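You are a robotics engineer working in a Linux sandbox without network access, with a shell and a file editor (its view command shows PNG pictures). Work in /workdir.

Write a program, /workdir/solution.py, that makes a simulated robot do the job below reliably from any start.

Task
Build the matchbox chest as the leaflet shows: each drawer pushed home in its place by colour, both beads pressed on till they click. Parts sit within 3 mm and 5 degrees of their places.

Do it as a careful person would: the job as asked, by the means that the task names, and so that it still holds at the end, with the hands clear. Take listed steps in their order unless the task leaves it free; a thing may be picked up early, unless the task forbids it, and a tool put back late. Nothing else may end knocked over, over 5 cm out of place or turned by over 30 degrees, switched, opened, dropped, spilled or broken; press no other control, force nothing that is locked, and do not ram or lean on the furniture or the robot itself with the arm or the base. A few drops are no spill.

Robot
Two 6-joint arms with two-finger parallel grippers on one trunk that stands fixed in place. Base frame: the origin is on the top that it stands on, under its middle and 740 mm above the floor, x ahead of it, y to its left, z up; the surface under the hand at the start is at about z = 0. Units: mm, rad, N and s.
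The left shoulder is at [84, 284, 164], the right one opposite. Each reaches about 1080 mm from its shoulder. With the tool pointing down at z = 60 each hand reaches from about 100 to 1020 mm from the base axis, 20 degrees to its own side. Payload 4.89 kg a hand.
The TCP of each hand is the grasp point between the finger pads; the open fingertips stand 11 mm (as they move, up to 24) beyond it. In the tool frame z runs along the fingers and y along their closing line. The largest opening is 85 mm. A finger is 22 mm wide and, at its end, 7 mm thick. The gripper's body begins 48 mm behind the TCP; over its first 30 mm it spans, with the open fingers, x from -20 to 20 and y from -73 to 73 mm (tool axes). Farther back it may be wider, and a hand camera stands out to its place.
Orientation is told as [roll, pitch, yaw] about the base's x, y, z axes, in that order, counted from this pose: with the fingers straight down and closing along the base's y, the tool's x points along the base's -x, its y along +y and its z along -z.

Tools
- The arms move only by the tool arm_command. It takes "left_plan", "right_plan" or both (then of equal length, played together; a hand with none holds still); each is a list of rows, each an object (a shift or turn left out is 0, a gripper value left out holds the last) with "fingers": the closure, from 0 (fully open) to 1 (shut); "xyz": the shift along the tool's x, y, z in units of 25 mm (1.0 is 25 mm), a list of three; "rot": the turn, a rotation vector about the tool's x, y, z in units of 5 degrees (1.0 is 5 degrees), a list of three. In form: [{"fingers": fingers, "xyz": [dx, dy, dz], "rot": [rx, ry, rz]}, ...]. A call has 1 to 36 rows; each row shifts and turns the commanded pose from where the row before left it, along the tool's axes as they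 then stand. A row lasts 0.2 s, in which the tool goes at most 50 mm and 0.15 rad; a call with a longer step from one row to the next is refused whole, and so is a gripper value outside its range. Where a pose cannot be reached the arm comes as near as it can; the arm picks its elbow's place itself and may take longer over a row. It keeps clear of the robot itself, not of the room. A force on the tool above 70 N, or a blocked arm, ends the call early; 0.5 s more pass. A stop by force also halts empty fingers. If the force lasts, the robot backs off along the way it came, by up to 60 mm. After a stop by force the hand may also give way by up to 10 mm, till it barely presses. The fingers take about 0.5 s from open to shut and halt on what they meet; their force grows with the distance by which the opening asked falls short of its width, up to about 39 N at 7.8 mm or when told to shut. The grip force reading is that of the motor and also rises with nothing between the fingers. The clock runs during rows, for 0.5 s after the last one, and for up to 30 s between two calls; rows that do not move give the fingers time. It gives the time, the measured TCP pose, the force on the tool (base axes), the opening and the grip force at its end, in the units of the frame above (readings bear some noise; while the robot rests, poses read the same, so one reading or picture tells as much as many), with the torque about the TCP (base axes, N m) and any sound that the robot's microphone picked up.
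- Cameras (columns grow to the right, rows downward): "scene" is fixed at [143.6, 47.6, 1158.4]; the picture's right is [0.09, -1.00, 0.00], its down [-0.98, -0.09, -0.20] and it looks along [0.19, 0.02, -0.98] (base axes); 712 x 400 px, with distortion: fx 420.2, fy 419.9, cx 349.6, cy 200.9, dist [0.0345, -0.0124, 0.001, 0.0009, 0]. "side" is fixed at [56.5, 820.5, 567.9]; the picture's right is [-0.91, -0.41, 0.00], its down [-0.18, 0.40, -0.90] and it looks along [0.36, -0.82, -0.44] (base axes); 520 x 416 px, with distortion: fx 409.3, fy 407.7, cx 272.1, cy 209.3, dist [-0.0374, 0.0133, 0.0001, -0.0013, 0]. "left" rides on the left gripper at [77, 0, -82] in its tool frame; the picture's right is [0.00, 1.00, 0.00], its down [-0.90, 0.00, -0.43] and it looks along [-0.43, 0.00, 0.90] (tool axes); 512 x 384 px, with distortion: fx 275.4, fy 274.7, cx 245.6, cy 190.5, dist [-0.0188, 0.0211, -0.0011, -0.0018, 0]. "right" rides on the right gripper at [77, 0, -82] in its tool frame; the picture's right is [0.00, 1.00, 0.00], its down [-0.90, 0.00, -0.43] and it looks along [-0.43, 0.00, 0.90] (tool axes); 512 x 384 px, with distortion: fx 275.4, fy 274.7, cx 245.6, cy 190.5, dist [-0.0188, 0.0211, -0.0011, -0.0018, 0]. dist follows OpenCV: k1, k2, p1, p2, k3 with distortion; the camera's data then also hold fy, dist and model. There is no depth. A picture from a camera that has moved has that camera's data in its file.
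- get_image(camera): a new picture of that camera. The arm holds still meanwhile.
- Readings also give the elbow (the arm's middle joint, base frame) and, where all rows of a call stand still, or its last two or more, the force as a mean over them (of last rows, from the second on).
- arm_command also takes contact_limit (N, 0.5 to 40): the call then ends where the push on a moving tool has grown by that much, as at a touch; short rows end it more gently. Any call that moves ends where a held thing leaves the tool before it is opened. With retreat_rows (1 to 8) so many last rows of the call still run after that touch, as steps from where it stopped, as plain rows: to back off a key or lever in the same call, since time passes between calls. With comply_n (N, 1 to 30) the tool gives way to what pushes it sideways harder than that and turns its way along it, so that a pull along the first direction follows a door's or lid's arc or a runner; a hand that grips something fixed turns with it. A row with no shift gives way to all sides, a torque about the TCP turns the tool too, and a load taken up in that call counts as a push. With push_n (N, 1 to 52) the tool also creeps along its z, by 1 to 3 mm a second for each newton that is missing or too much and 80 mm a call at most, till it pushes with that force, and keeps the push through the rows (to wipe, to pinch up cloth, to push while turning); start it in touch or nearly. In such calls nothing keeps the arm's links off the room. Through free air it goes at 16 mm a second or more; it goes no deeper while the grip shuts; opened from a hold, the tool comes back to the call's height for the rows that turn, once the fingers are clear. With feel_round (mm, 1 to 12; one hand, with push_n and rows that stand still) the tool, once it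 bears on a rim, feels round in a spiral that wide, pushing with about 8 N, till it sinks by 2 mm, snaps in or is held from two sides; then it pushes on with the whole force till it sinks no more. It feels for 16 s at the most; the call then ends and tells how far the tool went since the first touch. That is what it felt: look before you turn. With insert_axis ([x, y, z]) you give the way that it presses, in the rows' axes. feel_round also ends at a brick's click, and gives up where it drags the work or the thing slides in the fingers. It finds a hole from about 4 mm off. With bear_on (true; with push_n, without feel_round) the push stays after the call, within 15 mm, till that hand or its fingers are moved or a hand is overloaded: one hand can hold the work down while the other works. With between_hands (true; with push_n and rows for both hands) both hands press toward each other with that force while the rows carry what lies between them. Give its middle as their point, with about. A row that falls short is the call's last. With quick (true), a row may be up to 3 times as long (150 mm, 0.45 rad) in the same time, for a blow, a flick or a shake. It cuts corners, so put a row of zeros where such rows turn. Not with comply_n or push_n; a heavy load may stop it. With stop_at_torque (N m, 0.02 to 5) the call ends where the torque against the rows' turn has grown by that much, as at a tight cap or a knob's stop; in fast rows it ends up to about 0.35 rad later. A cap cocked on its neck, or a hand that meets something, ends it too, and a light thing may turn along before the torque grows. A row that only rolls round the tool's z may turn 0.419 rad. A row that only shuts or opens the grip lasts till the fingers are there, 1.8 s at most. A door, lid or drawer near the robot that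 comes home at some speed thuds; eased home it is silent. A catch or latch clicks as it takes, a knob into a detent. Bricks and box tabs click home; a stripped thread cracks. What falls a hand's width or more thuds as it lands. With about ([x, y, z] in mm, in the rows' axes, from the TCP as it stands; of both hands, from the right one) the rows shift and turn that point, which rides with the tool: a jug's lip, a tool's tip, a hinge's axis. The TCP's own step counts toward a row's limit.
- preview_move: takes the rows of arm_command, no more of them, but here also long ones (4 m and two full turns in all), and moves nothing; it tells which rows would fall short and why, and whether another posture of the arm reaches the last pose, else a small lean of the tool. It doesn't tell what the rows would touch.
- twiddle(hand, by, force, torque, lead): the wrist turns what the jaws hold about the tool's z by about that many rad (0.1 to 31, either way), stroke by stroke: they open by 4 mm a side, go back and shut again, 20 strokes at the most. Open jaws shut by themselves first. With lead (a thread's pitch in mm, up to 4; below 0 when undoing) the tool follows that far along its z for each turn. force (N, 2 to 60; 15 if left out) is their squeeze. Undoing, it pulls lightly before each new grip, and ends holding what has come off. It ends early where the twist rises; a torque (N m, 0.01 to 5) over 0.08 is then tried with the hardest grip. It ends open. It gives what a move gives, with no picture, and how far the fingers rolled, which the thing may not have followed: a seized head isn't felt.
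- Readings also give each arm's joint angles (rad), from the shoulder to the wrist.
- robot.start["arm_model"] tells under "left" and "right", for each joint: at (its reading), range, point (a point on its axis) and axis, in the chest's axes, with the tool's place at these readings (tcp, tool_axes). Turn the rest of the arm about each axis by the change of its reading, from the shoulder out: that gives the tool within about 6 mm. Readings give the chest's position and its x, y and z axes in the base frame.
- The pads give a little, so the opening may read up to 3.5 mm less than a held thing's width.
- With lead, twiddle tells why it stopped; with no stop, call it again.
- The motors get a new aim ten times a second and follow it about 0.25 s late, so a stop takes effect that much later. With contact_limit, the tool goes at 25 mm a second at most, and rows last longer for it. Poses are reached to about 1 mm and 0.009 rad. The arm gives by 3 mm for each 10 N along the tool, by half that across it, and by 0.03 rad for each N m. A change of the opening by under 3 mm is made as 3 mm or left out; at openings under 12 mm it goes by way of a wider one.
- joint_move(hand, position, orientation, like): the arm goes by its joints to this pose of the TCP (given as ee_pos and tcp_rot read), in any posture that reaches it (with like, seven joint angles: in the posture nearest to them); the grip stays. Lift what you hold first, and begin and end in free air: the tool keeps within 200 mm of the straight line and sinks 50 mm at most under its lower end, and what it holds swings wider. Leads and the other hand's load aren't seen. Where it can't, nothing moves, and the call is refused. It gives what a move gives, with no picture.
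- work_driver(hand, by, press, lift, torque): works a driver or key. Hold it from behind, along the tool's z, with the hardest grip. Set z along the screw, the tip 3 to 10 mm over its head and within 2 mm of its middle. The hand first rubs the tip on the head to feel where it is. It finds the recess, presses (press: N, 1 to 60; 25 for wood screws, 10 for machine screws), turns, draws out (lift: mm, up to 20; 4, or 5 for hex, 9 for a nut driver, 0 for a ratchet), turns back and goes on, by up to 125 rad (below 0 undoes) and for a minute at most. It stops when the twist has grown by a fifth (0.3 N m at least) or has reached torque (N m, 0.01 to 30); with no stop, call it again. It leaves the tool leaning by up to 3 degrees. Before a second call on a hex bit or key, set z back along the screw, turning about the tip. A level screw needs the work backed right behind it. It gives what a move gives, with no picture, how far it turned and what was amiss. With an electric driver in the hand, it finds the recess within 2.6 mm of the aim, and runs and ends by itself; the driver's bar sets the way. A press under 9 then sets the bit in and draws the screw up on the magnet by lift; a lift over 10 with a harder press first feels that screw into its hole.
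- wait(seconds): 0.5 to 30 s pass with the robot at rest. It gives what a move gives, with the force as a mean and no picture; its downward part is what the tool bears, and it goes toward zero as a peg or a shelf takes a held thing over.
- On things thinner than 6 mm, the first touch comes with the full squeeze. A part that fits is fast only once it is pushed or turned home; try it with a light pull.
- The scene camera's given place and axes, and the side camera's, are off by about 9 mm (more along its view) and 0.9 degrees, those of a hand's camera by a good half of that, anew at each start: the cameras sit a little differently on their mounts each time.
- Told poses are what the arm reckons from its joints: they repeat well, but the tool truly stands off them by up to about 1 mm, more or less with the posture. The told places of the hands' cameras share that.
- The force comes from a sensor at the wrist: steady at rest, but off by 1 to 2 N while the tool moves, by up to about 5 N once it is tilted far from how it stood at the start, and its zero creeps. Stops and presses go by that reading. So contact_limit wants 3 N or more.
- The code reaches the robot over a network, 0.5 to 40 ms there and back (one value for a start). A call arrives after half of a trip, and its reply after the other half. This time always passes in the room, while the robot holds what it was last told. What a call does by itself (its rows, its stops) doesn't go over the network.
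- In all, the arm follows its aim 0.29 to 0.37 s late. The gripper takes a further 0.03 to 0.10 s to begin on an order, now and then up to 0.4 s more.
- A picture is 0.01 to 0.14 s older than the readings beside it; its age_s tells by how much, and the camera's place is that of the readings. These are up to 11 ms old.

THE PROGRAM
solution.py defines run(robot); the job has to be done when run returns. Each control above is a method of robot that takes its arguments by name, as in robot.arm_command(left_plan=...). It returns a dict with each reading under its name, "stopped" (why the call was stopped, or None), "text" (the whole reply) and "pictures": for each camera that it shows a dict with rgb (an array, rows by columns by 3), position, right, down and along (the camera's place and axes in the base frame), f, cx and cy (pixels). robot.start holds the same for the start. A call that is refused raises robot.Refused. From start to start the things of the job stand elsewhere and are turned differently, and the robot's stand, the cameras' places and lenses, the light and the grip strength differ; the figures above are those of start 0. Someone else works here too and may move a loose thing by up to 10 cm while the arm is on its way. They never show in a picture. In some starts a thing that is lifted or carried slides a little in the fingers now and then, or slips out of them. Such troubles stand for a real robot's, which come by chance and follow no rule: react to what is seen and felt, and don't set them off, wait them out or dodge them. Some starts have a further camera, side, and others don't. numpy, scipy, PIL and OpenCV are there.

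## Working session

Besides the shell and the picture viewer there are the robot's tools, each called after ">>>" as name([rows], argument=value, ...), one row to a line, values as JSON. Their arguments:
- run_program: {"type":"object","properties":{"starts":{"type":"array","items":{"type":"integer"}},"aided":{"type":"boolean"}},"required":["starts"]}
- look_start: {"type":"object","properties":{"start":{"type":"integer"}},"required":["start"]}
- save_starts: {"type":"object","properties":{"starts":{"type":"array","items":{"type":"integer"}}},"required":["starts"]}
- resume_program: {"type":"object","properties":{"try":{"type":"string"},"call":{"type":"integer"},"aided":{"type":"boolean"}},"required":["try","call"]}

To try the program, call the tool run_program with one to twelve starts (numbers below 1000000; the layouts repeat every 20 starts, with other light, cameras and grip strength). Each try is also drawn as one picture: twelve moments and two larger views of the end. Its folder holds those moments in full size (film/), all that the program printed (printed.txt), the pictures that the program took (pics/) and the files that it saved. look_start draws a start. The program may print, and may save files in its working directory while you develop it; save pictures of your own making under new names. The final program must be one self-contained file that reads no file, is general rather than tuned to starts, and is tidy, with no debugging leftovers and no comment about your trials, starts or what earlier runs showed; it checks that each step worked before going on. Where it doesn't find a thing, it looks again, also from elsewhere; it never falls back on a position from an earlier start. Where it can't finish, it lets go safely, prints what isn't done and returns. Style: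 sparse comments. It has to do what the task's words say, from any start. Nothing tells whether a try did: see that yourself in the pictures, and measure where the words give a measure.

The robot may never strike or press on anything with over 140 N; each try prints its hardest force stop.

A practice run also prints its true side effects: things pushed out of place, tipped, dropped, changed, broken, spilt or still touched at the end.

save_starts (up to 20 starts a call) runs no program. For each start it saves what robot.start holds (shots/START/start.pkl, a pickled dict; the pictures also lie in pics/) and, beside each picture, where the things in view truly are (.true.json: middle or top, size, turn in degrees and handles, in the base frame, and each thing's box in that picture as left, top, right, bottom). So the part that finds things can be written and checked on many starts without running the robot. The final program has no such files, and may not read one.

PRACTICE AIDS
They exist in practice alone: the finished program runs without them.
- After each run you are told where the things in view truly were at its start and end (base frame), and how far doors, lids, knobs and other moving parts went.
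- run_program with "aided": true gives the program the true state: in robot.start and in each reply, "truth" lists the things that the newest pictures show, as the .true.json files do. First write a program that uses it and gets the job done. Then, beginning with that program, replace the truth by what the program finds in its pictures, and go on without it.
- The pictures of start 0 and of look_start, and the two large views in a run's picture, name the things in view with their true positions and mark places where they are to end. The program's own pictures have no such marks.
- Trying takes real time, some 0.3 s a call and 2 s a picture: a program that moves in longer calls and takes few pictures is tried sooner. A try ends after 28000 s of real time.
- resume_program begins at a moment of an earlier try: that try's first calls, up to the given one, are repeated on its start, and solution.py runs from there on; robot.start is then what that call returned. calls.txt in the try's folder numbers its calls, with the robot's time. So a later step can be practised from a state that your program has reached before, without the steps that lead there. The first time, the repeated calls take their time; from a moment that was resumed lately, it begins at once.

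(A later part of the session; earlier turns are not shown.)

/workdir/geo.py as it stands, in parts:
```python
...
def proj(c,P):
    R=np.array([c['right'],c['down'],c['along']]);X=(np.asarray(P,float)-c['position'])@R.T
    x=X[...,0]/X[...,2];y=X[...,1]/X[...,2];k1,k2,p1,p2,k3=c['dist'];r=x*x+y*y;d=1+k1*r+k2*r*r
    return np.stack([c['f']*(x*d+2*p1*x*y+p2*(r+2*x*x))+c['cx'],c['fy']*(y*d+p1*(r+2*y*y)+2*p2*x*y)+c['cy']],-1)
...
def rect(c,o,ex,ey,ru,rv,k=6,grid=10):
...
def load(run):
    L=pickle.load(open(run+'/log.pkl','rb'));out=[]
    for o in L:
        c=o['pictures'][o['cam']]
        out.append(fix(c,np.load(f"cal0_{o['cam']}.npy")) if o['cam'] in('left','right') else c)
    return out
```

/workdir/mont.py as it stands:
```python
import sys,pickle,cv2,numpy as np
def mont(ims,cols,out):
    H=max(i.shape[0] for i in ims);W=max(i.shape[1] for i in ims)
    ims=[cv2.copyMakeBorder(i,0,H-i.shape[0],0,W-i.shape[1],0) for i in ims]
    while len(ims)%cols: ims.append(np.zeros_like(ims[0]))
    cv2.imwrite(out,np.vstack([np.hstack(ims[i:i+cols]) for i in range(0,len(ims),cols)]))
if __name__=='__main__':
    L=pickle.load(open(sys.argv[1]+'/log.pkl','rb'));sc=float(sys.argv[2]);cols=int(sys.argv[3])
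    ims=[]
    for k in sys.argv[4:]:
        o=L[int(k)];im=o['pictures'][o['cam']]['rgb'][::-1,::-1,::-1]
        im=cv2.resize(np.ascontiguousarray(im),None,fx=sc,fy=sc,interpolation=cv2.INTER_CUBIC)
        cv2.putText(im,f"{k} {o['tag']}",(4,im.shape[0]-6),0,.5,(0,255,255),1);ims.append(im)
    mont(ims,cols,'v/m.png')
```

>>> run_program(starts=[0], aided=true)

```text
start 0: the program ran to its end; ended at 7 s after 104 calls; force stops 0; side effects: none; picture: runs/007_start0/film.png
truly, at the start (base frame, mm): chest storey middle [483.0, 49.0, 26.0], turned 107.0 degrees; matchbox drawer middle [464.0, -279.0, 22.0], turned -56.0 degrees; matchbox drawer middle [439.0, -362.0, 22.0], turned -90.0 degrees; chest storey middle [376.0, 75.0, 26.0], turned -90.0 degrees; matchbox drawer middle [390.0, -463.0, 22.0], turned -170.0 degrees; matchbox drawer middle [326.0, -284.0, 22.0], turned -147.0 degrees; chest storey middle [240.0, 102.0, 26.0], turned -75.0 degrees; matchbox drawer middle [314.0, -362.0, 22.0], turned -90.0 degrees; matchbox drawer middle [286.0, -448.0, 22.0], turned 144.0 degrees; chest top middle [462.0, 228.0, 17.0], turned -23.0 degrees; crest middle [284.0, 225.0, 33.0], turned -90.0 degrees; corner bead middle [254.0, -15.0, 20.0], turned -165.0 degrees; corner bead middle [195.0, -88.0, 8.0], turned -40.0 degrees; chest kit leaflet middle [642.0, -137.0, 133.0], turned -91.0 degrees; chest plinth middle [389.0, -120.0, 68.0], turned -90.0 degrees; chest kit board middle [374.0, -120.0, 11.0], turned -90.0 degrees
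truly, at the end (base frame, mm): chest storey middle [483.0, 49.0, 26.0], turned 107.0 degrees; matchbox drawer middle [464.0, -279.0, 22.0], turned -56.0 degrees; matchbox drawer middle [439.0, -362.0, 22.0], turned -90.0 degrees; chest storey middle [376.0, 75.0, 26.0], turned -90.0 degrees; matchbox drawer middle [390.0, -463.0, 22.0], turned -170.0 degrees; matchbox drawer middle [326.0, -284.0, 22.0], turned -147.0 degrees; chest storey middle [240.0, 102.0, 26.0], turned -75.0 degrees; matchbox drawer middle [314.0, -362.0, 22.0], turned -90.0 degrees; matchbox drawer middle [286.0, -448.0, 22.0], turned 144.0 degrees; chest top middle [462.0, 228.0, 17.0], turned -23.0 degrees; crest middle [284.0, 225.0, 33.0], turned -90.0 degrees; corner bead middle [254.0, -15.0, 20.0], turned -165.0 degrees; corner bead middle [195.0, -88.0, 8.0], turned -40.0 degrees; chest plinth middle [389.0, -120.0, 68.0], turned -90.0 degrees; chest kit board middle [374.0, -120.0, 11.0], turned -90.0 degrees; chest kit leaflet middle [642.0, -137.0, 133.0], turned -91.0 degrees
and 0.052 rad; no clear posture reaches the last pose f
left 45 90 [339, -120, 135] left hand would fall short: row 3, 4 (row 3: the arm would meet the other arm; short by 10.0 mm and 0.262 rad; no clear posture reaches the last pose 
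left 45 90 [339, -20, 135] left hand would fall short: row 3, 4 (row 3: the arm would meet the other arm; short by 8.0 mm and 0.209 rad; no clear posture reaches the last pose f
left 90 90 [389, -120, 135] left hand would fall short: row 2, 3, 4 (row 2: the arm would meet the other arm; short by 0.0 mm and 0.087 rad; no clear posture reaches the last pos
left 90 90 [339, -120, 135] left hand would fall short: row 2, 3, 4 (row 2: the arm would meet the other arm; short by 0.0 mm and 0.14 rad; no clear posture reaches the last pose
left 90 90 [339, -20, 135] left hand would fall short: row 3, 4 (row 3: joint 6 at its end (1 is at the shoulder); short by 3.0 mm and 0.087 rad; no clear posture reaches the la
left -45 90 [389, -120, 135] every row is in reach
left -45 90 [339, -120, 135] every row is in reach
left -45 90 [339, -20, 135] left hand would fall short: row 4 (row 4: joint 4 at its end (1 is at the shoulder); short by 55.0 mm and 0.0 rad; no clear posture reaches the last p
left -90 90 [389, -120, 135] every row is in reach
left -90 90 [339, -120, 135] every row is in reach
left -90 90 [339, -20, 135] every row is in reach
left 90 75 [389, -120, 135] left hand would fall short: row 3, 4 (row 3: the arm would meet the other arm; short by 29.0 mm and 0.628 rad; no clear posture reaches the last pose 
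left 90 75 [339, -120, 135] left hand would fall short: row 3, 4 (row 3: the arm would meet the other arm; short by 30.0 mm and 0.663 rad; no clear posture reaches the last pose 
left 90 75 [339, -20, 135] every row is in reach
left -90 75 [389, -120, 135] every row is in reach
left -90 75 [339, -120, 135] every row is in reach
left -90 75 [339, -20, 135] every row is in reach
left 60 75 [389, -120, 135] left hand would fall short: row 3, 4 (row 3: the arm would meet the other arm; short by 29.0 mm and 0.628 rad; another posture of the arm reaches the 
left 60 75 [339, -120, 135] left hand would fall short: row 3, 4 (row 3: the arm would meet the other arm; short by 29.0 mm and 0.628 rad; another posture of the arm reaches the 
left 60 75 [339, -20, 135] every row is in reach
left -60 75 [389, -120, 135] every row is in reach
left -60 75 [339, -120, 135] every row is in reach
left -60 75 [339, -20, 135] every row is in reach
```

```bash
cd /workdir; sed -n 3,71p runs/007_start0/printed.txt | sed 's/right hand would fall short//; s/(1 is at the shoulder)//; s/short by.*rad;//; s/reaches the last.*//' | cut -c1-150
```

```text
right 35 0 0 row 8: the arm would meet the robot's body;  no clear posture 
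right 35 0 12 row 15: the arm would meet the robot's body;  no clear posture 
right 35 0 25 row 19: the arm would meet the robot's body;  no clear posture 
right 35 0 40 every row is in reach
right 35 90 0 row 8: the arm would meet the robot's body;  no clear posture 
right 35 90 12 row 15: the arm would meet the robot's body;  no clear posture 
right 35 90 25 row 17: the arm would meet the robot's body;  no clear posture 
right 35 90 40 row 18: the arm would meet the robot's body;  no clear posture 
right 35 -90 0 row 8: the arm would meet the robot's body;  no clear posture 
right 35 -90 12 row 15: the arm would meet the robot's body;  no clear posture 
right 35 -90 25 row 17: the arm would meet the robot's body;  no clear posture 
right 35 -90 40 row 18: the arm would meet the robot's body;  no clear posture 
right 35 150 0 row 3: joint 6 at its end ;  no clear posture 
right 35 150 12 row 8: joint 6 at its end ;  no clear posture 
right 35 150 25 row 15: joint 6 at its end ;  no clear posture 
right 35 150 40 row 20: the arm would meet the robot's body;  no clear posture 
right 60 0 0 row 11: the arm would meet the robot's body;  no clear posture 
right 60 0 12 row 16: the arm would meet the robot's body;  no clear posture 
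right 60 -90 0 row 11: the arm would meet the robot's body;  no clear posture 
right 60 -90 12 row 16: the arm would meet the robot's body;  no clear posture 
right 130 0 0 row 13: the arm would meet the robot's body;  no clear posture 
right 130 0 12 row 16: the arm would meet the robot's body;  no clear posture 
right 130 -90 0 row 13: the arm would meet the robot's body;  no clear posture 
right 130 -90 12 row 17: the arm would meet the robot's body;  no clear posture 
left 35 0 0 row 8: the arm would meet the robot's body;  no clear posture 
left 35 0 12 row 15: the arm would meet the robot's body;  no clear posture 
left 35 -90 0 row 8: the arm would meet the robot's body;  no clear posture 
left 35 -90 12 row 15: the arm would meet the robot's body;  no clear posture 
left 60 0 0 row 11: the arm would meet the robot's body;  no clear posture 
left 60 0 12 row 16: the arm would meet the robot's body;  no clear posture 
left 60 -90 0 row 11: the arm would meet the robot's body;  no clear posture 
left 60 -90 12 row 17: the arm would meet the robot's body;  no clear posture 
left 130 0 0 row 13: the arm would meet the robot's body;  no clear posture 
left 130 0 12 row 16: the arm would meet the robot's body;  no clear posture 
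left 130 -90 0 row 13: the arm would meet the robot's body;  no clear posture 
left 130 -90 12 row 17: the arm would meet the robot's body;  no clear posture 
right 0 90 [389, -120, 135] : row 4 (row 4: the arm would meet the robot's body;  no clear posture 
right 0 90 [339, -120, 135] : row 3, 4 (row 3: the arm would meet the robot's body;  no clear posture 
right 0 90 [339, -20, 135] : row 3, 4 (row 3: the arm would meet the robot's body;  no clear posture 
right 0 60 [389, -120, 135] every row is in reach
right 0 60 [339, -120, 135] every row is in reach
right 0 60 [339, -20, 135] every row is in reach
right 0 75 [389, -120, 135] every row is in reach
right 0 75 [339, -120, 135] every row is in reach
right 0 75 [339, -20, 135] every row is in reach
right 45 90 [389, -120, 135] : row 3, 4 (row 3: the arm would meet the robot's body;  no clear posture 
right 45 90 [339, -120, 135] : row 3, 4 (row 3: the arm would meet the robot's body;  no clear posture 
right 45 90 [339, -20, 135] : row 4 (row 4: joint 4 at its end ;  no clear posture reaches the las
right 90 90 [389, -120, 135] every row is in reach
right 90 90 [339, -120, 135] every row is in reach
right 90 90 [339, -20, 135] every row is in reach
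right -45 90 [389, -120, 135] every row is in reach
right -45 90 [339, -120, 135] every row is in reach
right -45 90 [339, -20, 135] every row is in reach
right -90 90 [389, -120, 135] : row 3, 4 (row 3: joint 6 at its end ;  no clear posture reaches the la
right -90 90 [339, -120, 135] : row 3, 4 (row 3: joint 6 at its end ;  no clear posture reaches the l
right -90 90 [339, -20, 135] : row 3, 4 (row 3: joint 6 at its end ;  no clear posture reaches the l
right 90 75 [389, -120, 135] every row is in reach
right 90 75 [339, -120, 135] every row is in reach
right 90 75 [339, -20, 135] every row is in reach
right -90 75 [389, -120, 135] every row is in reach
right -90 75 [339, -120, 135] every row is in reach
right -90 75 [339, -20, 135] every row is in reach
right 60 75 [389, -120, 135] : row 3, 4 (row 3: the arm would meet the robot's body;  no clear posture 
right 60 75 [339, -120, 135] : row 3, 4 (row 3: the arm would meet the robot's body;  another posture of the arm reaches 
right 60 75 [339, -20, 135] every row is in reach
right -60 75 [389, -120, 135] every row is in reach
right -60 75 [339, -120, 135] every row is in reach
right -60 75 [339, -20, 135] every row is in reach
```

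```bash
cd /workdir; python3 -c "
from geo import *
W=load('runs/003_start0')
a=rect(W[45],[350,150,140],[-1,0,0],[0,0,-1],(-70,110),(-200,20),3.4)
b=rect(W[48],[350,150,140],[1,0,0],[0,0,-1],(-90,90),(-200,20),3.4)
c=rect(W[49],[0,-20,0],[1,0,0],[0,0,-1],(-120,120),(-300,20),2.3,20)
mont([a,b],2,'v/m1.png')
d=rect(W[17],[0,0,90],[1,0,0],[0,-1,0],(-40,120),(-80,80),3,20)
e=rect(W[19],[0,0,90],[1,0,0],[0,-1,0],(-40,120),(-80,80),3,20)
mont([c,d],2,'v/m2.png')
"
```

```text
(no output)
```

View /workdir/v/m1.png

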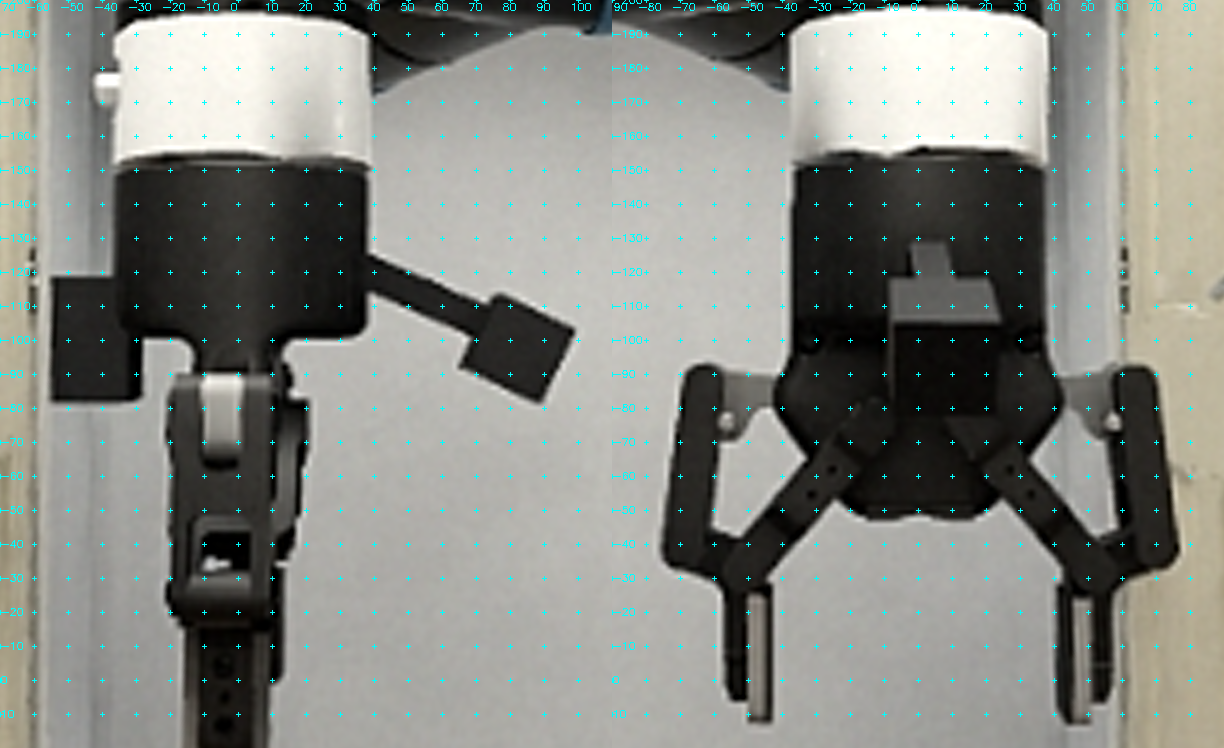

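View /workdir/v/m2.png

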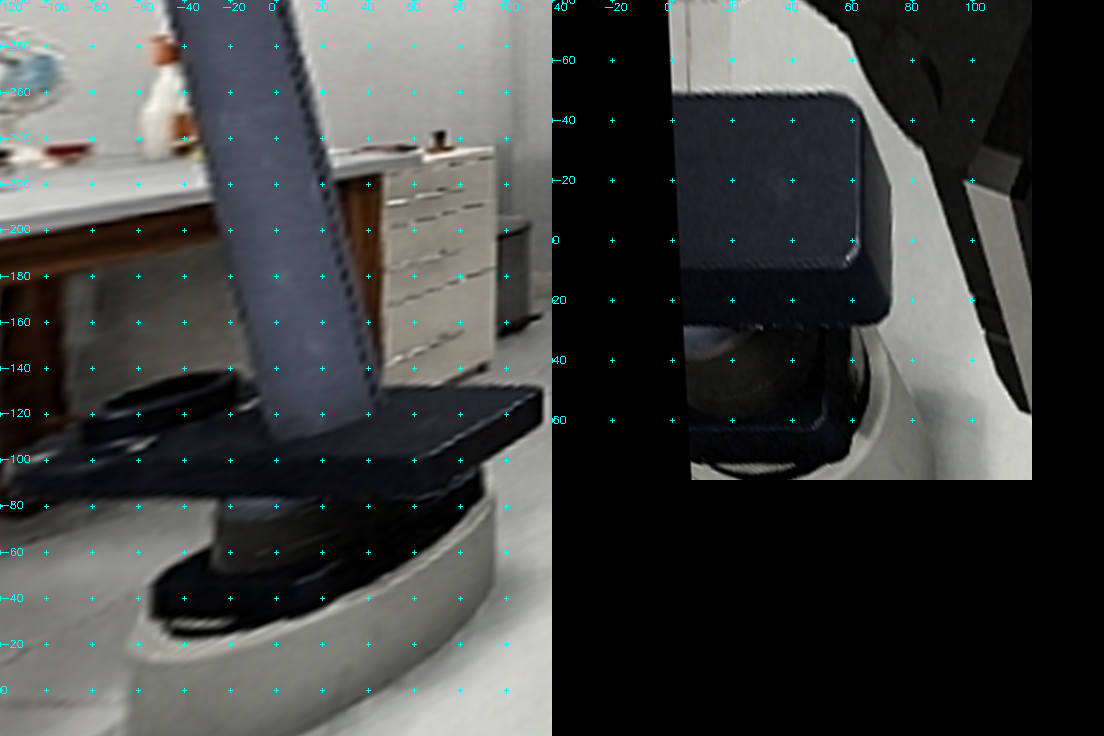

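```bash
cd /workdir; mkdir -p src; cat > src/a_geo.py <<'EOF'
"""Build the matchbox chest: three storeys, top, beads, crest, then the drawers by colour.

Units are mm and degrees. A pose is a 4 x 4 matrix in the base frame. Every part has the axes
that it takes in the finished chest: x to the back, y to the left, z up, origin under its middle.
"""
from functools import lru_cache
from itertools import combinations, product

import cv2
import numpy as np
from scipy.optimize import least_squares, linprog
from scipy.spatial import ConvexHull
from scipy.spatial.transform import Rotation


# ---------------------------------------------------------------- poses and solids

DOWN = np.diag([-1.0, 1.0, -1.0])
inv = np.linalg.inv
norm = np.linalg.norm


def pose(p=(0, 0, 0), R=None):
    T = np.eye(4)
    T[:3, 3] = p
    if R is not None:
        T[:3, :3] = R
    return T


def shift(x=0.0, y=0.0, z=0.0):
    return pose((x, y, z))


def turn(axis, angle):
    return pose(R=Rotation.from_euler(axis, angle, degrees=True).as_matrix())


def apply(T, points):
    return np.asarray(points, float) @ T[:3, :3].T + T[:3, 3]


def tool_pose(p, yaw, lean=0.0, roll=0.0):
    """Fingers down, camera on the -x side; lean tips the hand towards its camera."""
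    return pose(p, Rotation.from_euler("ZXY", [yaw, roll, -lean], degrees=True).as_matrix() @ DOWN)


def tool_angles(T):
    yaw, roll, lean = Rotation.from_matrix(T[:3, :3] @ DOWN).as_euler("ZXY", degrees=True)
    return np.array([yaw, -lean, roll])


def turn_between(A, B):
    """Rotation vector (rad, in A's axes) that takes A to B."""
    return Rotation.from_matrix(A[:3, :3].T @ B[:3, :3]).as_rotvec()


def gap(A, B):
    return norm(A[:3, 3] - B[:3, 3]), np.degrees(norm(turn_between(A, B)))


def heading(T):
    return np.degrees(np.arctan2(T[1, 0] - T[0, 1], T[0, 0] + T[1, 1]))


def wrap(angle):
    return (angle + 180) % 360 - 180


def along(a, b, step):
    n = max(1, int(round(norm(b - a) / step)))
    return a + np.outer((np.arange(n) + 0.5) / n, b - a)


class Solid:
    """Convex hull of some points, with its planes and its edges."""

    def __init__(self, points):
        points = np.asarray(points, float)
        hull = ConvexHull(points)
        self.corners = points[hull.vertices]
        self.planes = np.unique(hull.equations.round(6), axis=0)
        self.edges = []
        for i, neighbours in enumerate(hull.neighbors):
            for k, j in enumerate(neighbours):
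                first, second = hull.equations[[i, j], :3]
                if i < j and first @ second < 0.9999:
                    self.edges.append((*points[np.delete(hull.simplices[i], k)], first, second))
        self.facets = points[hull.simplices]

    def distance(self, points):
        """Lower bound of the distance, negative inside."""
        return (points @ self.planes[:, :3].T + self.planes[:, 3]).max(-1)

    def hides(self, points, eye, margin):
        depth = points @ self.planes[:, :3].T + self.planes[:, 3] - margin
        rate = (eye - points) @ self.planes[:, :3].T + 1e-9
        enter = np.where(rate < 0, -depth / rate, 0).max(1)
        leave = np.where(rate > 0, -depth / rate, 1).min(1)
        return enter < leave

    def skin(self, step):
        """Points about step apart all over the surface."""
        points = []
        for a, b, c in self.facets:
            n = int(2 * max(norm(b - a), norm(c - a), norm(c - b)) / step) + 1
            i, j = np.triu_indices(n + 1)
            points.append(a + np.outer(i / n, b - a) + np.outer(1 - j / n, c - a))
        points = np.vstack(points)
        _, first = np.unique(np.floor(points / step), axis=0, return_index=True)
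        return np.vstack([self.corners, points[first]])


def box(x, y, z):
    """Each side is a half width or a (from, to) pair."""
    return Solid(list(product(*[(-s, s) if np.isscalar(s) else s for s in (x, y, z)])))


def lathe(profile, y=0.0, n=16):
    angles = np.arange(n) * 2 * np.pi / n
    return Solid([(r * np.cos(a), y + r * np.sin(a), z) for r, z in profile for a in angles])


def tip_length(opening):
    """How far the fingertips stand beyond the TCP."""
    return np.interp(opening, [0, 21, 42, 53, 64, 75, 85], [24.2, 24.3, 22.5, 20.6, 18.1, 14.9, 11.2])


@lru_cache(None)
def finger_solids(opening):
    half, tip = opening / 2, tip_length(opening)
    solids = [box(20, 24, (-101, -48))]
    for s in (-1, 1):
        outlines = (
            (11, [(half, tip), (half + 7, tip), (half, tip - 38), (half + 7, tip - 38)]),
            (8, [(half + 7, tip - 5), (half + 12, tip - 6), (half + 14, tip - 38), (half + 7, tip - 38)]),
            (14, [(half + 1, tip - 37), (half + 15, tip - 37), (half + 34, tip - 46), (half + 34, tip - 58),
                  (half + 3, tip - 58)]),
            (20, [(half + 1, tip - 43), (half + 15, tip - 40), (half + 18, tip - 50), (5, -66), (5, -90), (30, -90)]),
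            (15, [(half + 20, tip - 46), (half + 34, tip - 46), (half / 3 + 58, -92), (30, -92)]),
        )
        solids += [Solid([(x, s * y, z) for x in (-w, w) for y, z in outline]) for w, outline in outlines]
    return solids


@lru_cache(None)
def hand_skin(opening):
    camera = Solid([(x, y, z) for y in (-17, 17) for x, z in ((62, -90), (89, -79), (102, -103), (76, -117), (38, -126))])
    bulk = [camera, box((-55, -28), 20, (-118, -82)), lathe([(39, -101), (39, -190)]), lathe([(55, -190), (55, -300)])]
    return np.vstack([s.skin(5) for s in finger_solids(opening)] + [s.skin(12) for s in bulk])
EOF
cat > src/dev_collect.py <<'EOF'
import pickle
BASES={'left':np.array([60,420.]),'right':np.array([60,-420.])}
class Arm:
    def __init__(s,robot,side):
        s.robot=robot;s.side=side;s.take(robot.start)
    def take(s,o):
        s.T=pose(o[s.side+'_ee_pos'],Rotation.from_euler('xyz',o[s.side+'_tcp_rot']).as_matrix()@DOWN);s.opening=o[s.side+'_opening'];s.o=o
    def ang(s,T):
        w=(T[:3,3]-242*T[:3,2])[:2]-BASES[s.side]
        az=np.degrees(np.arctan2(w[1],w[0])+(1 if s.side=='left' else -1)*np.arcsin(min(1,127/norm(w))))
        a=tool_angles(T);a[0]=az+wrap(a[0]-az);return a
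    def path(s,stops):
        out=[];A=s.T
        for B in stops:
            a,b=s.ang(A),s.ang(B);n=int(max(gap(A,B)[0]/45,norm(b-a)/7.5))+1
            out+=[tool_pose(A[:3,3]+(B-A)[:3,3]*t,*(a+(b-a)*t)) for t in np.arange(1,n+1)/n];A=B
        return out
    def rows(s,path):
        return [{'xyz':list((inv(A)@B)[:3,3]/25),'rot':list(turn_between(A,B)/np.radians(5))} for A,B in zip([s.T]+path,path)]
    def go(s,*stops):
        p=s.path(stops);k=len(p)//36+1
        t=s.robot.preview_move(**{s.side+'_plan':s.rows(p[::-k][::-1])})['text']
        if 'short' in t: print('NO',stops[-1][:3,3].round(),tool_angles(stops[-1]).round(),t[t.find('(row'):][:60]);return False
        r=s.rows(p)+[{},{}]
        for i in range(0,len(r),36):s.take(s.robot.arm_command(**{s.side+'_plan':r[i:i+36]}))
        return True
LOG=[]
def snap(A,tag):
    o=A.robot.get_image(camera=A.side);LOG.append(dict(pictures=o['pictures'],cam=A.side,T=A.T,opening=A.opening,tag=tag))
    return o
def campose(t,d,yaw,lean=0,roll=0):
    T=tool_pose((0,0,0),yaw,lean,roll);T[:3,3]=np.array(t)-apply(T,np.array([77,0,-81])+d*np.array([-.43,0,.903]));return T
def run(robot):
    L=Arm(robot,'left');R=Arm(robot,'right');truth={}
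    def note(o):
        for t in o.get('truth',[]): truth[(t['name'],tuple(t['centre']))]=t
    note(robot.start)
    park={'left':tool_pose((330,480,270),0),'right':tool_pose((330,-520,270),0)}
    for A in (L,R):A.go(shift(380-A.T[0,3])@A.T)
    L.go(park['left'])
    for A,s in ((R,-1),(L,1)):
        for t,d,yaw,lean,roll in (((330,290),400,0,-20,0),((330,40),400,0,-20,0),((300,130),350,-80,-15,0),((370,60),260,-85,5,0),((370,20),260,-40,-20,0),((380,60),260,0,22,0),((370,40),250,0,0,20),((370,100),250,0,0,-20),((370,20),260,40,-20,0),((370,40),260,80,5,0),((330,200),350,70,-15,0),((370,300),300,0,0,0)):
            if A.go(campose((t[0],-90+s*t[1],25),d,s*yaw,lean,s*roll)):note(snap(A,'cal'))
        things=[t for t in truth.values() if not any(k in t['name'] for k in ('leaf','board')) and ((t['name'].split()[-1] in('drawer','bead'))==(s<0) or 'plinth' in t['name']) and t['centre'][2]<200]
        for t in things:
            c=np.array(t['centre']);n=t['name'].split()[-1]
            y0=wrap(2*(t['yaw']))/2 if n in('storey','top','plinth') else 0
            if n=='plinth':y0=-90 if s>0 else 0
            d={'bead':150,'drawer':165,'plinth':230}.get(n,190);c[2]=60 if n=='plinth' else c[2]
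            for k,off in enumerate((-1,0,1)):
                for lean in (-10,-25):
                    T=campose(c,d,y0,lean)@shift(0,off*(60 if n in('bead','drawer') else 95),0)
                    T[2,3]=max(T[2,3],150 if abs(T[1,3]+90)<190 and T[0,3]>250 else 85);T[0,3]=min(T[0,3],480)
                    up=lambda X:pose((X[0,3],X[1,3],max(X[2,3],170)),X[:3,:3])
                    if (A.go(up(A.T),up(T),T) if k==0 or min(T[2,3],A.T[2,3])<149 else A.go(T)):
                        o=snap(A,n);LOG[-1]['thing']=t;break
        A.go(shift(z=max(0,220-A.T[2,3]))@A.T);A.go(tool_pose((350,s*300,250),0));A.go(park[A.side])
    pickle.dump(LOG,open('log.pkl','wb'));pickle.dump(list(truth.values()),open('truth.pkl','wb'))
EOF
cat src/a_geo.py src/dev_collect.py > solution.py
python3 -c "
import sys;sys.path.insert(0,'src')
from a_geo import *
from geo import load,proj,mont
import time;t=time.time();print(hand_skin(60).shape,time.time()-t)
W=load('runs/003_start0');ims=[]
for k,w,p,y in ((18,85,(149.7,-170.4,70.2),90),(20,42,(149.7,-170.4,70.2),90),(22,0,(149.7,-170.4,70.2),90),(41,64,(399.5,380.9,70.1),0)):
    c=W[k];im=cv2.resize(np.clip(255*(c['rgb'][...,::-1]/255.)**.5,0,255).astype(np.uint8),None,fx=1.5,fy=1.5)
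    for s in finger_solids(w):
        for a,b,_,_ in s.edges:
            uv=(proj(c,apply(tool_pose(p,y),[a,b]))+.5)*1.5
            if abs(uv).max()<2000:cv2.line(im,tuple(uv[0].astype(int)),tuple(uv[1].astype(int)),(0,0,255))
    ims.append(im[::-1,::-1][:280])
mont(ims,2,'v/m.png')
"
```

```text
(3885, 3) 0.05622673034667969
```

View /workdir/v/m.png

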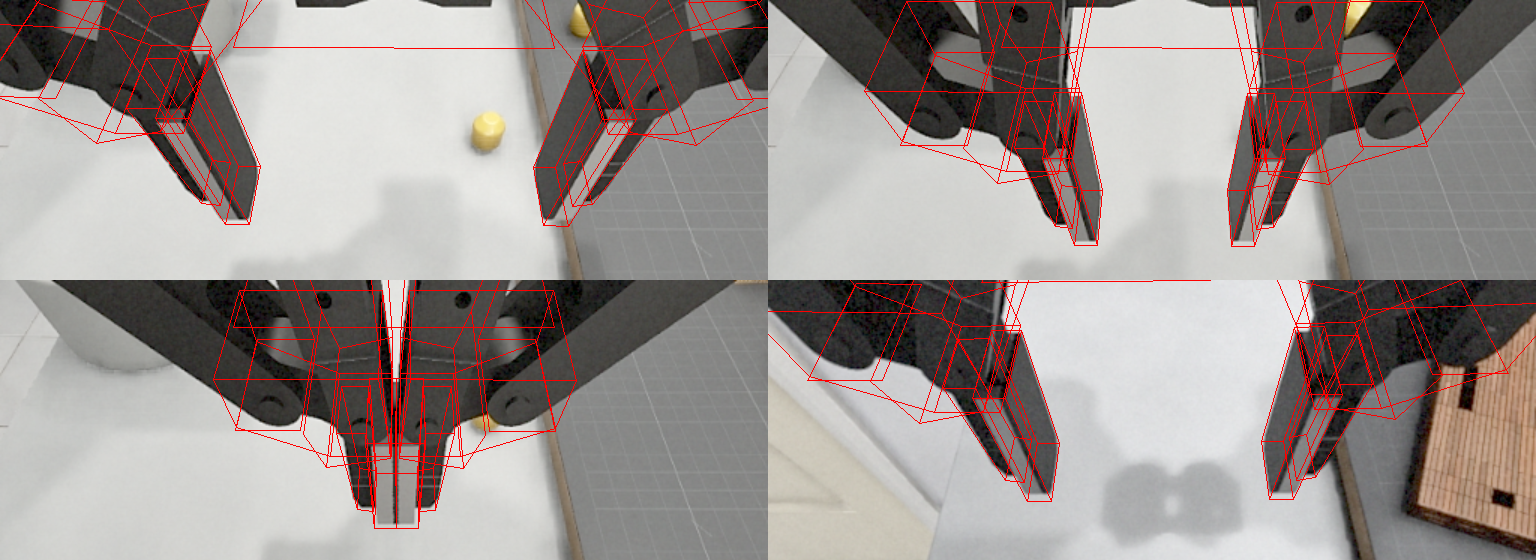

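>>> run_program(starts=[3,12], aided=true)

```text
start 3: the program ran to its end; ended at 189 s after 237 calls; force stops 0; side effects: none; picture: runs/008_start3/film.png
truly, at the start (base frame, mm): chest storey middle [474.0, 75.0, 26.0], turned -90.0 degrees; matchbox drawer middle [422.0, -270.0, 22.0], turned -113.0 degrees; matchbox drawer middle [467.0, -378.0, 22.0], turned -172.0 degrees; chest storey middle [351.0, 59.0, 26.0], turned 163.0 degrees; matchbox drawer middle [376.0, -529.0, 22.0], turned 149.0 degrees; matchbox drawer middle [288.0, -234.0, 22.0], turned 14.0 degrees; chest storey middle [190.0, 107.0, 22.0], turned -152.0 degrees; matchbox drawer middle [314.0, -362.0, 22.0], turned -90.0 degrees; matchbox drawer middle [293.0, -490.0, 22.0], turned 2.0 degrees; chest top middle [421.0, 283.0, 17.0], turned 65.0 degrees; crest middle [284.0, 225.0, 33.0], turned -90.0 degrees; corner bead middle [187.0, -93.0, 8.0], turned 94.0 degrees; corner bead middle [244.0, -174.0, 20.0], turned -4.0 degrees; chest kit leaflet middle [639.0, -120.0, 133.0], turned -90.0 degrees; chest plinth middle [389.0, -120.0, 68.0], turned -90.0 degrees; chest kit board middle [374.0, -120.0, 11.0], turned -90.0 degrees
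truly, at the end (base frame, mm): chest storey middle [474.0, 75.0, 26.0], turned -90.0 degrees; matchbox drawer middle [422.0, -270.0, 22.0], turned -113.0 degrees; matchbox drawer middle [467.0, -378.0, 22.0], turned -172.0 degrees; chest storey middle [351.0, 59.0, 26.0], turned 163.0 degrees; matchbox drawer middle [376.0, -529.0, 22.0], turned 149.0 degrees; matchbox drawer middle [288.0, -234.0, 22.0], turned 14.0 degrees; chest storey middle [190.0, 107.0, 22.0], turned -152.0 degrees; matchbox drawer middle [314.0, -362.0, 22.0], turned -90.0 degrees; matchbox drawer middle [293.0, -490.0, 22.0], turned 2.0 degrees; chest top middle [421.0, 283.0, 17.0], turned 65.0 degrees; crest middle [284.0, 225.0, 33.0], turned -90.0 degrees; corner bead middle [187.0, -93.0, 8.0], turned 94.0 degrees; corner bead middle [244.0, -174.0, 20.0], turned -4.0 degrees; beech block middle [284.0, -695.0, 14.0], turned -90.0 degrees; stain bottle middle [164.0, -682.0, 39.0], turned -90.0 degrees
NO [ 295. -790.  104.] [ -0. -10.   0.] (row 7: joint 3 at its end (1 is at the shoulder); short by 
NO [ 318. -790.   98.] [ -0. -25.   0.] (row 6: joint 3 at its end (1 is at the shoulder); short by 
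NO [ 295. -695.  104.] [ -0. -10.   0.] (row 7: joint 3 at its end (1 is at the shoulder); short by 
NO [ 318. -695.   98.] [ -0. -25.   0.] (row 6: joint 3 at its end (1 is at the shoulder); short by 
NO [ 295. -600.  104.] [ -0. -10.   0.] (row 7: joint 3 at its end (1 is at the shoulder); short by 
NO [ 318. -600.   98.] [ -0. -25.   0.] (row 7: joint 3 at its end (1 is at the shoulder); short by 
NO [  30. -777.  121.] [ -0. -10.   0.] (row 9: joint 3 at its end (1 is at the shoulder); short by 
NO [  53. -777.  115.] [ -0. -25.   0.] (row 8: joint 3 at its end (1 is at the shoulder); short by 
NO [  30. -682.  121.] [ -0. -10.   0.] (row 9: the arm would meet the other arm; short by 20.0 mm a
NO [  53. -682.  115.] [ -0. -25.   0.] (row 8: joint 3 at its end (1 is at the shoulder); short by 
NO [  30. -587.  121.] [ -0. -10.   0.] (row 8: the arm would meet the other arm; short by 36.0 mm a
NO [  53. -587.  115.] [ -0. -25.   0.] (row 8: the arm would meet the other arm; short by 20.0 mm a

start 12: the program ran to its end; ended at 195 s after 242 calls; force stops 0; side effects: none; picture: runs/008_start12/film.png
truly, at the start (base frame, mm): chest storey middle [423.0, -27.0, 26.0], turned -91.0 degrees; matchbox drawer middle [390.0, -260.0, 22.0], turned 12.0 degrees; matchbox drawer middle [389.0, -362.0, 22.0], turned -90.0 degrees; chest storey middle [326.0, 75.0, 26.0], turned -90.0 degrees; matchbox drawer middle [425.0, -497.0, 22.0], turned 43.0 degrees; matchbox drawer middle [249.0, -245.0, 22.0], turned -127.0 degrees; chest storey middle [148.0, 117.0, 22.0], turned -133.0 degrees; matchbox drawer middle [269.0, -340.0, 22.0], turned 176.0 degrees; matchbox drawer middle [272.0, -529.0, 22.0], turned 89.0 degrees; chest top middle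 [342.0, 261.0, 17.0], turned -47.0 degrees; crest middle [234.0, 225.0, 33.0], turned -90.0 degrees; corner bead middle [142.0, -45.0, 9.0], turned -2.0 degrees; corner bead middle [130.0, -168.0, 8.0], turned 149.0 degrees; chest kit leaflet middle [589.0, -120.0, 133.0], turned -90.0 degrees; chest plinth middle [339.0, -120.0, 68.0], turned -90.0 degrees; chest kit board middle [324.0, -120.0, 11.0], turned -90.0 degrees
truly, at the end (base frame, mm): chest storey middle [423.0, -27.0, 26.0], turned -91.0 degrees; matchbox drawer middle [390.0, -260.0, 22.0], turned 12.0 degrees; matchbox drawer middle [389.0, -362.0, 22.0], turned -90.0 degrees; chest storey middle [326.0, 75.0, 26.0], turned -90.0 degrees; matchbox drawer middle [425.0, -497.0, 22.0], turned 43.0 degrees; matchbox drawer middle [249.0, -245.0, 22.0], turned -127.0 degrees; chest storey middle [148.0, 117.0, 22.0], turned -133.0 degrees; matchbox drawer middle [269.0, -340.0, 22.0], turned 176.0 degrees; matchbox drawer middle [272.0, -529.0, 22.0], turned 89.0 degrees; chest top middle [342.0, 261.0, 17.0], turned -47.0 degrees; crest middle [234.0, 225.0, 33.0], turned -90.0 degrees; corner bead middle [142.0, -45.0, 9.0], turned -2.0 degrees; corner bead middle [130.0, -168.0, 8.0], turned 149.0 degrees; beech block middle [234.0, -695.0, 14.0], turned -90.0 degrees; stain bottle middle [114.0, -682.0, 39.0], turned -90.0 degrees; wax brush middle [119.0, -762.0, 45.0], turned -90.0 degrees
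NO [ 86. 190. 112.] [ 47. -10.   0.] (row 6: the arm would meet the robot's body; short by 21.0 m
NO [102. 207. 106.] [ 47. -25.   0.] (row 5: the arm would meet the robot's body; short by 33.0 m
NO [ 245. -790.  104.] [ -0. -10.   0.] (row 7: joint 3 at its end (1 is at the shoulder); short by 
NO [ 268. -790.   98.] [ -0. -25.   0.] (row 7: joint 3 at its end (1 is at the shoulder); short by 
NO [ 245. -695.  104.] [ -0. -10.   0.] (row 8: joint 3 at its end (1 is at the shoulder); short by 
NO [ 268. -695.   98.] [ -0. -25.   0.] (row 7: joint 3 at its end (1 is at the shoulder); short by 
NO [ 245. -600.  104.] [ -0. -10.   0.] (row 8: joint 3 at its end (1 is at the shoulder); short by 
NO [ 268. -600.   98.] [ -0. -25.   0.] (row 7: joint 3 at its end (1 is at the shoulder); short by 
NO [ 125. -777.  129.] [ -0. -10.   0.] (row 8: joint 3 at its end (1 is at the shoulder); short by 
NO [ 148. -777.  123.] [ -0. -25.   0.] (row 7: joint 3 at its end (1 is at the shoulder); short by 
NO [ 125. -682.  129.] [ -0. -10.   0.] (row 9: the arm would meet the other arm; short by 35.0 mm a
NO [ 148. -682.  123.] [ -0. -25.   0.] (row 8: joint 3 at its end (1 is at the shoulder); short by 
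NO [ 125. -587.  129.] [ -0. -10.   0.] (row 9: the arm would meet the other arm; short by 23.0 mm a
NO [ 148. -587.  123.] [ -0. -25.   0.] (row 8: joint 3 at its end (1 is at the shoulder); short by 
NO [ 130. -857.  135.] [ -0. -10.   0.] (row 8: joint 3 at its end (1 is at the shoulder); short by 
NO [ 153. -857.  129.] [ -0. -25.   0.] (row 7: joint 3 at its end (1 is at the shoulder); short by 
NO [ 130. -762.  135.] [ -0. -10.   0.] (row 8: joint 3 at its end (1 is at the shoulder); short by 
NO [ 153. -762.  129.] [ -0. -25.   0.] (row 7: joint 3 at its end (1 is at the shoulder); short by 
NO [ 130. -667.  135.] [ -0. -10.   0.] (row 9: the arm is stretched; short by 45.0 mm and 0.105 rad
NO [ 153. -667.  129.] [ -0. -25.   0.] (row 7: joint 3 at its end (1 is at the shoulder); short by
```

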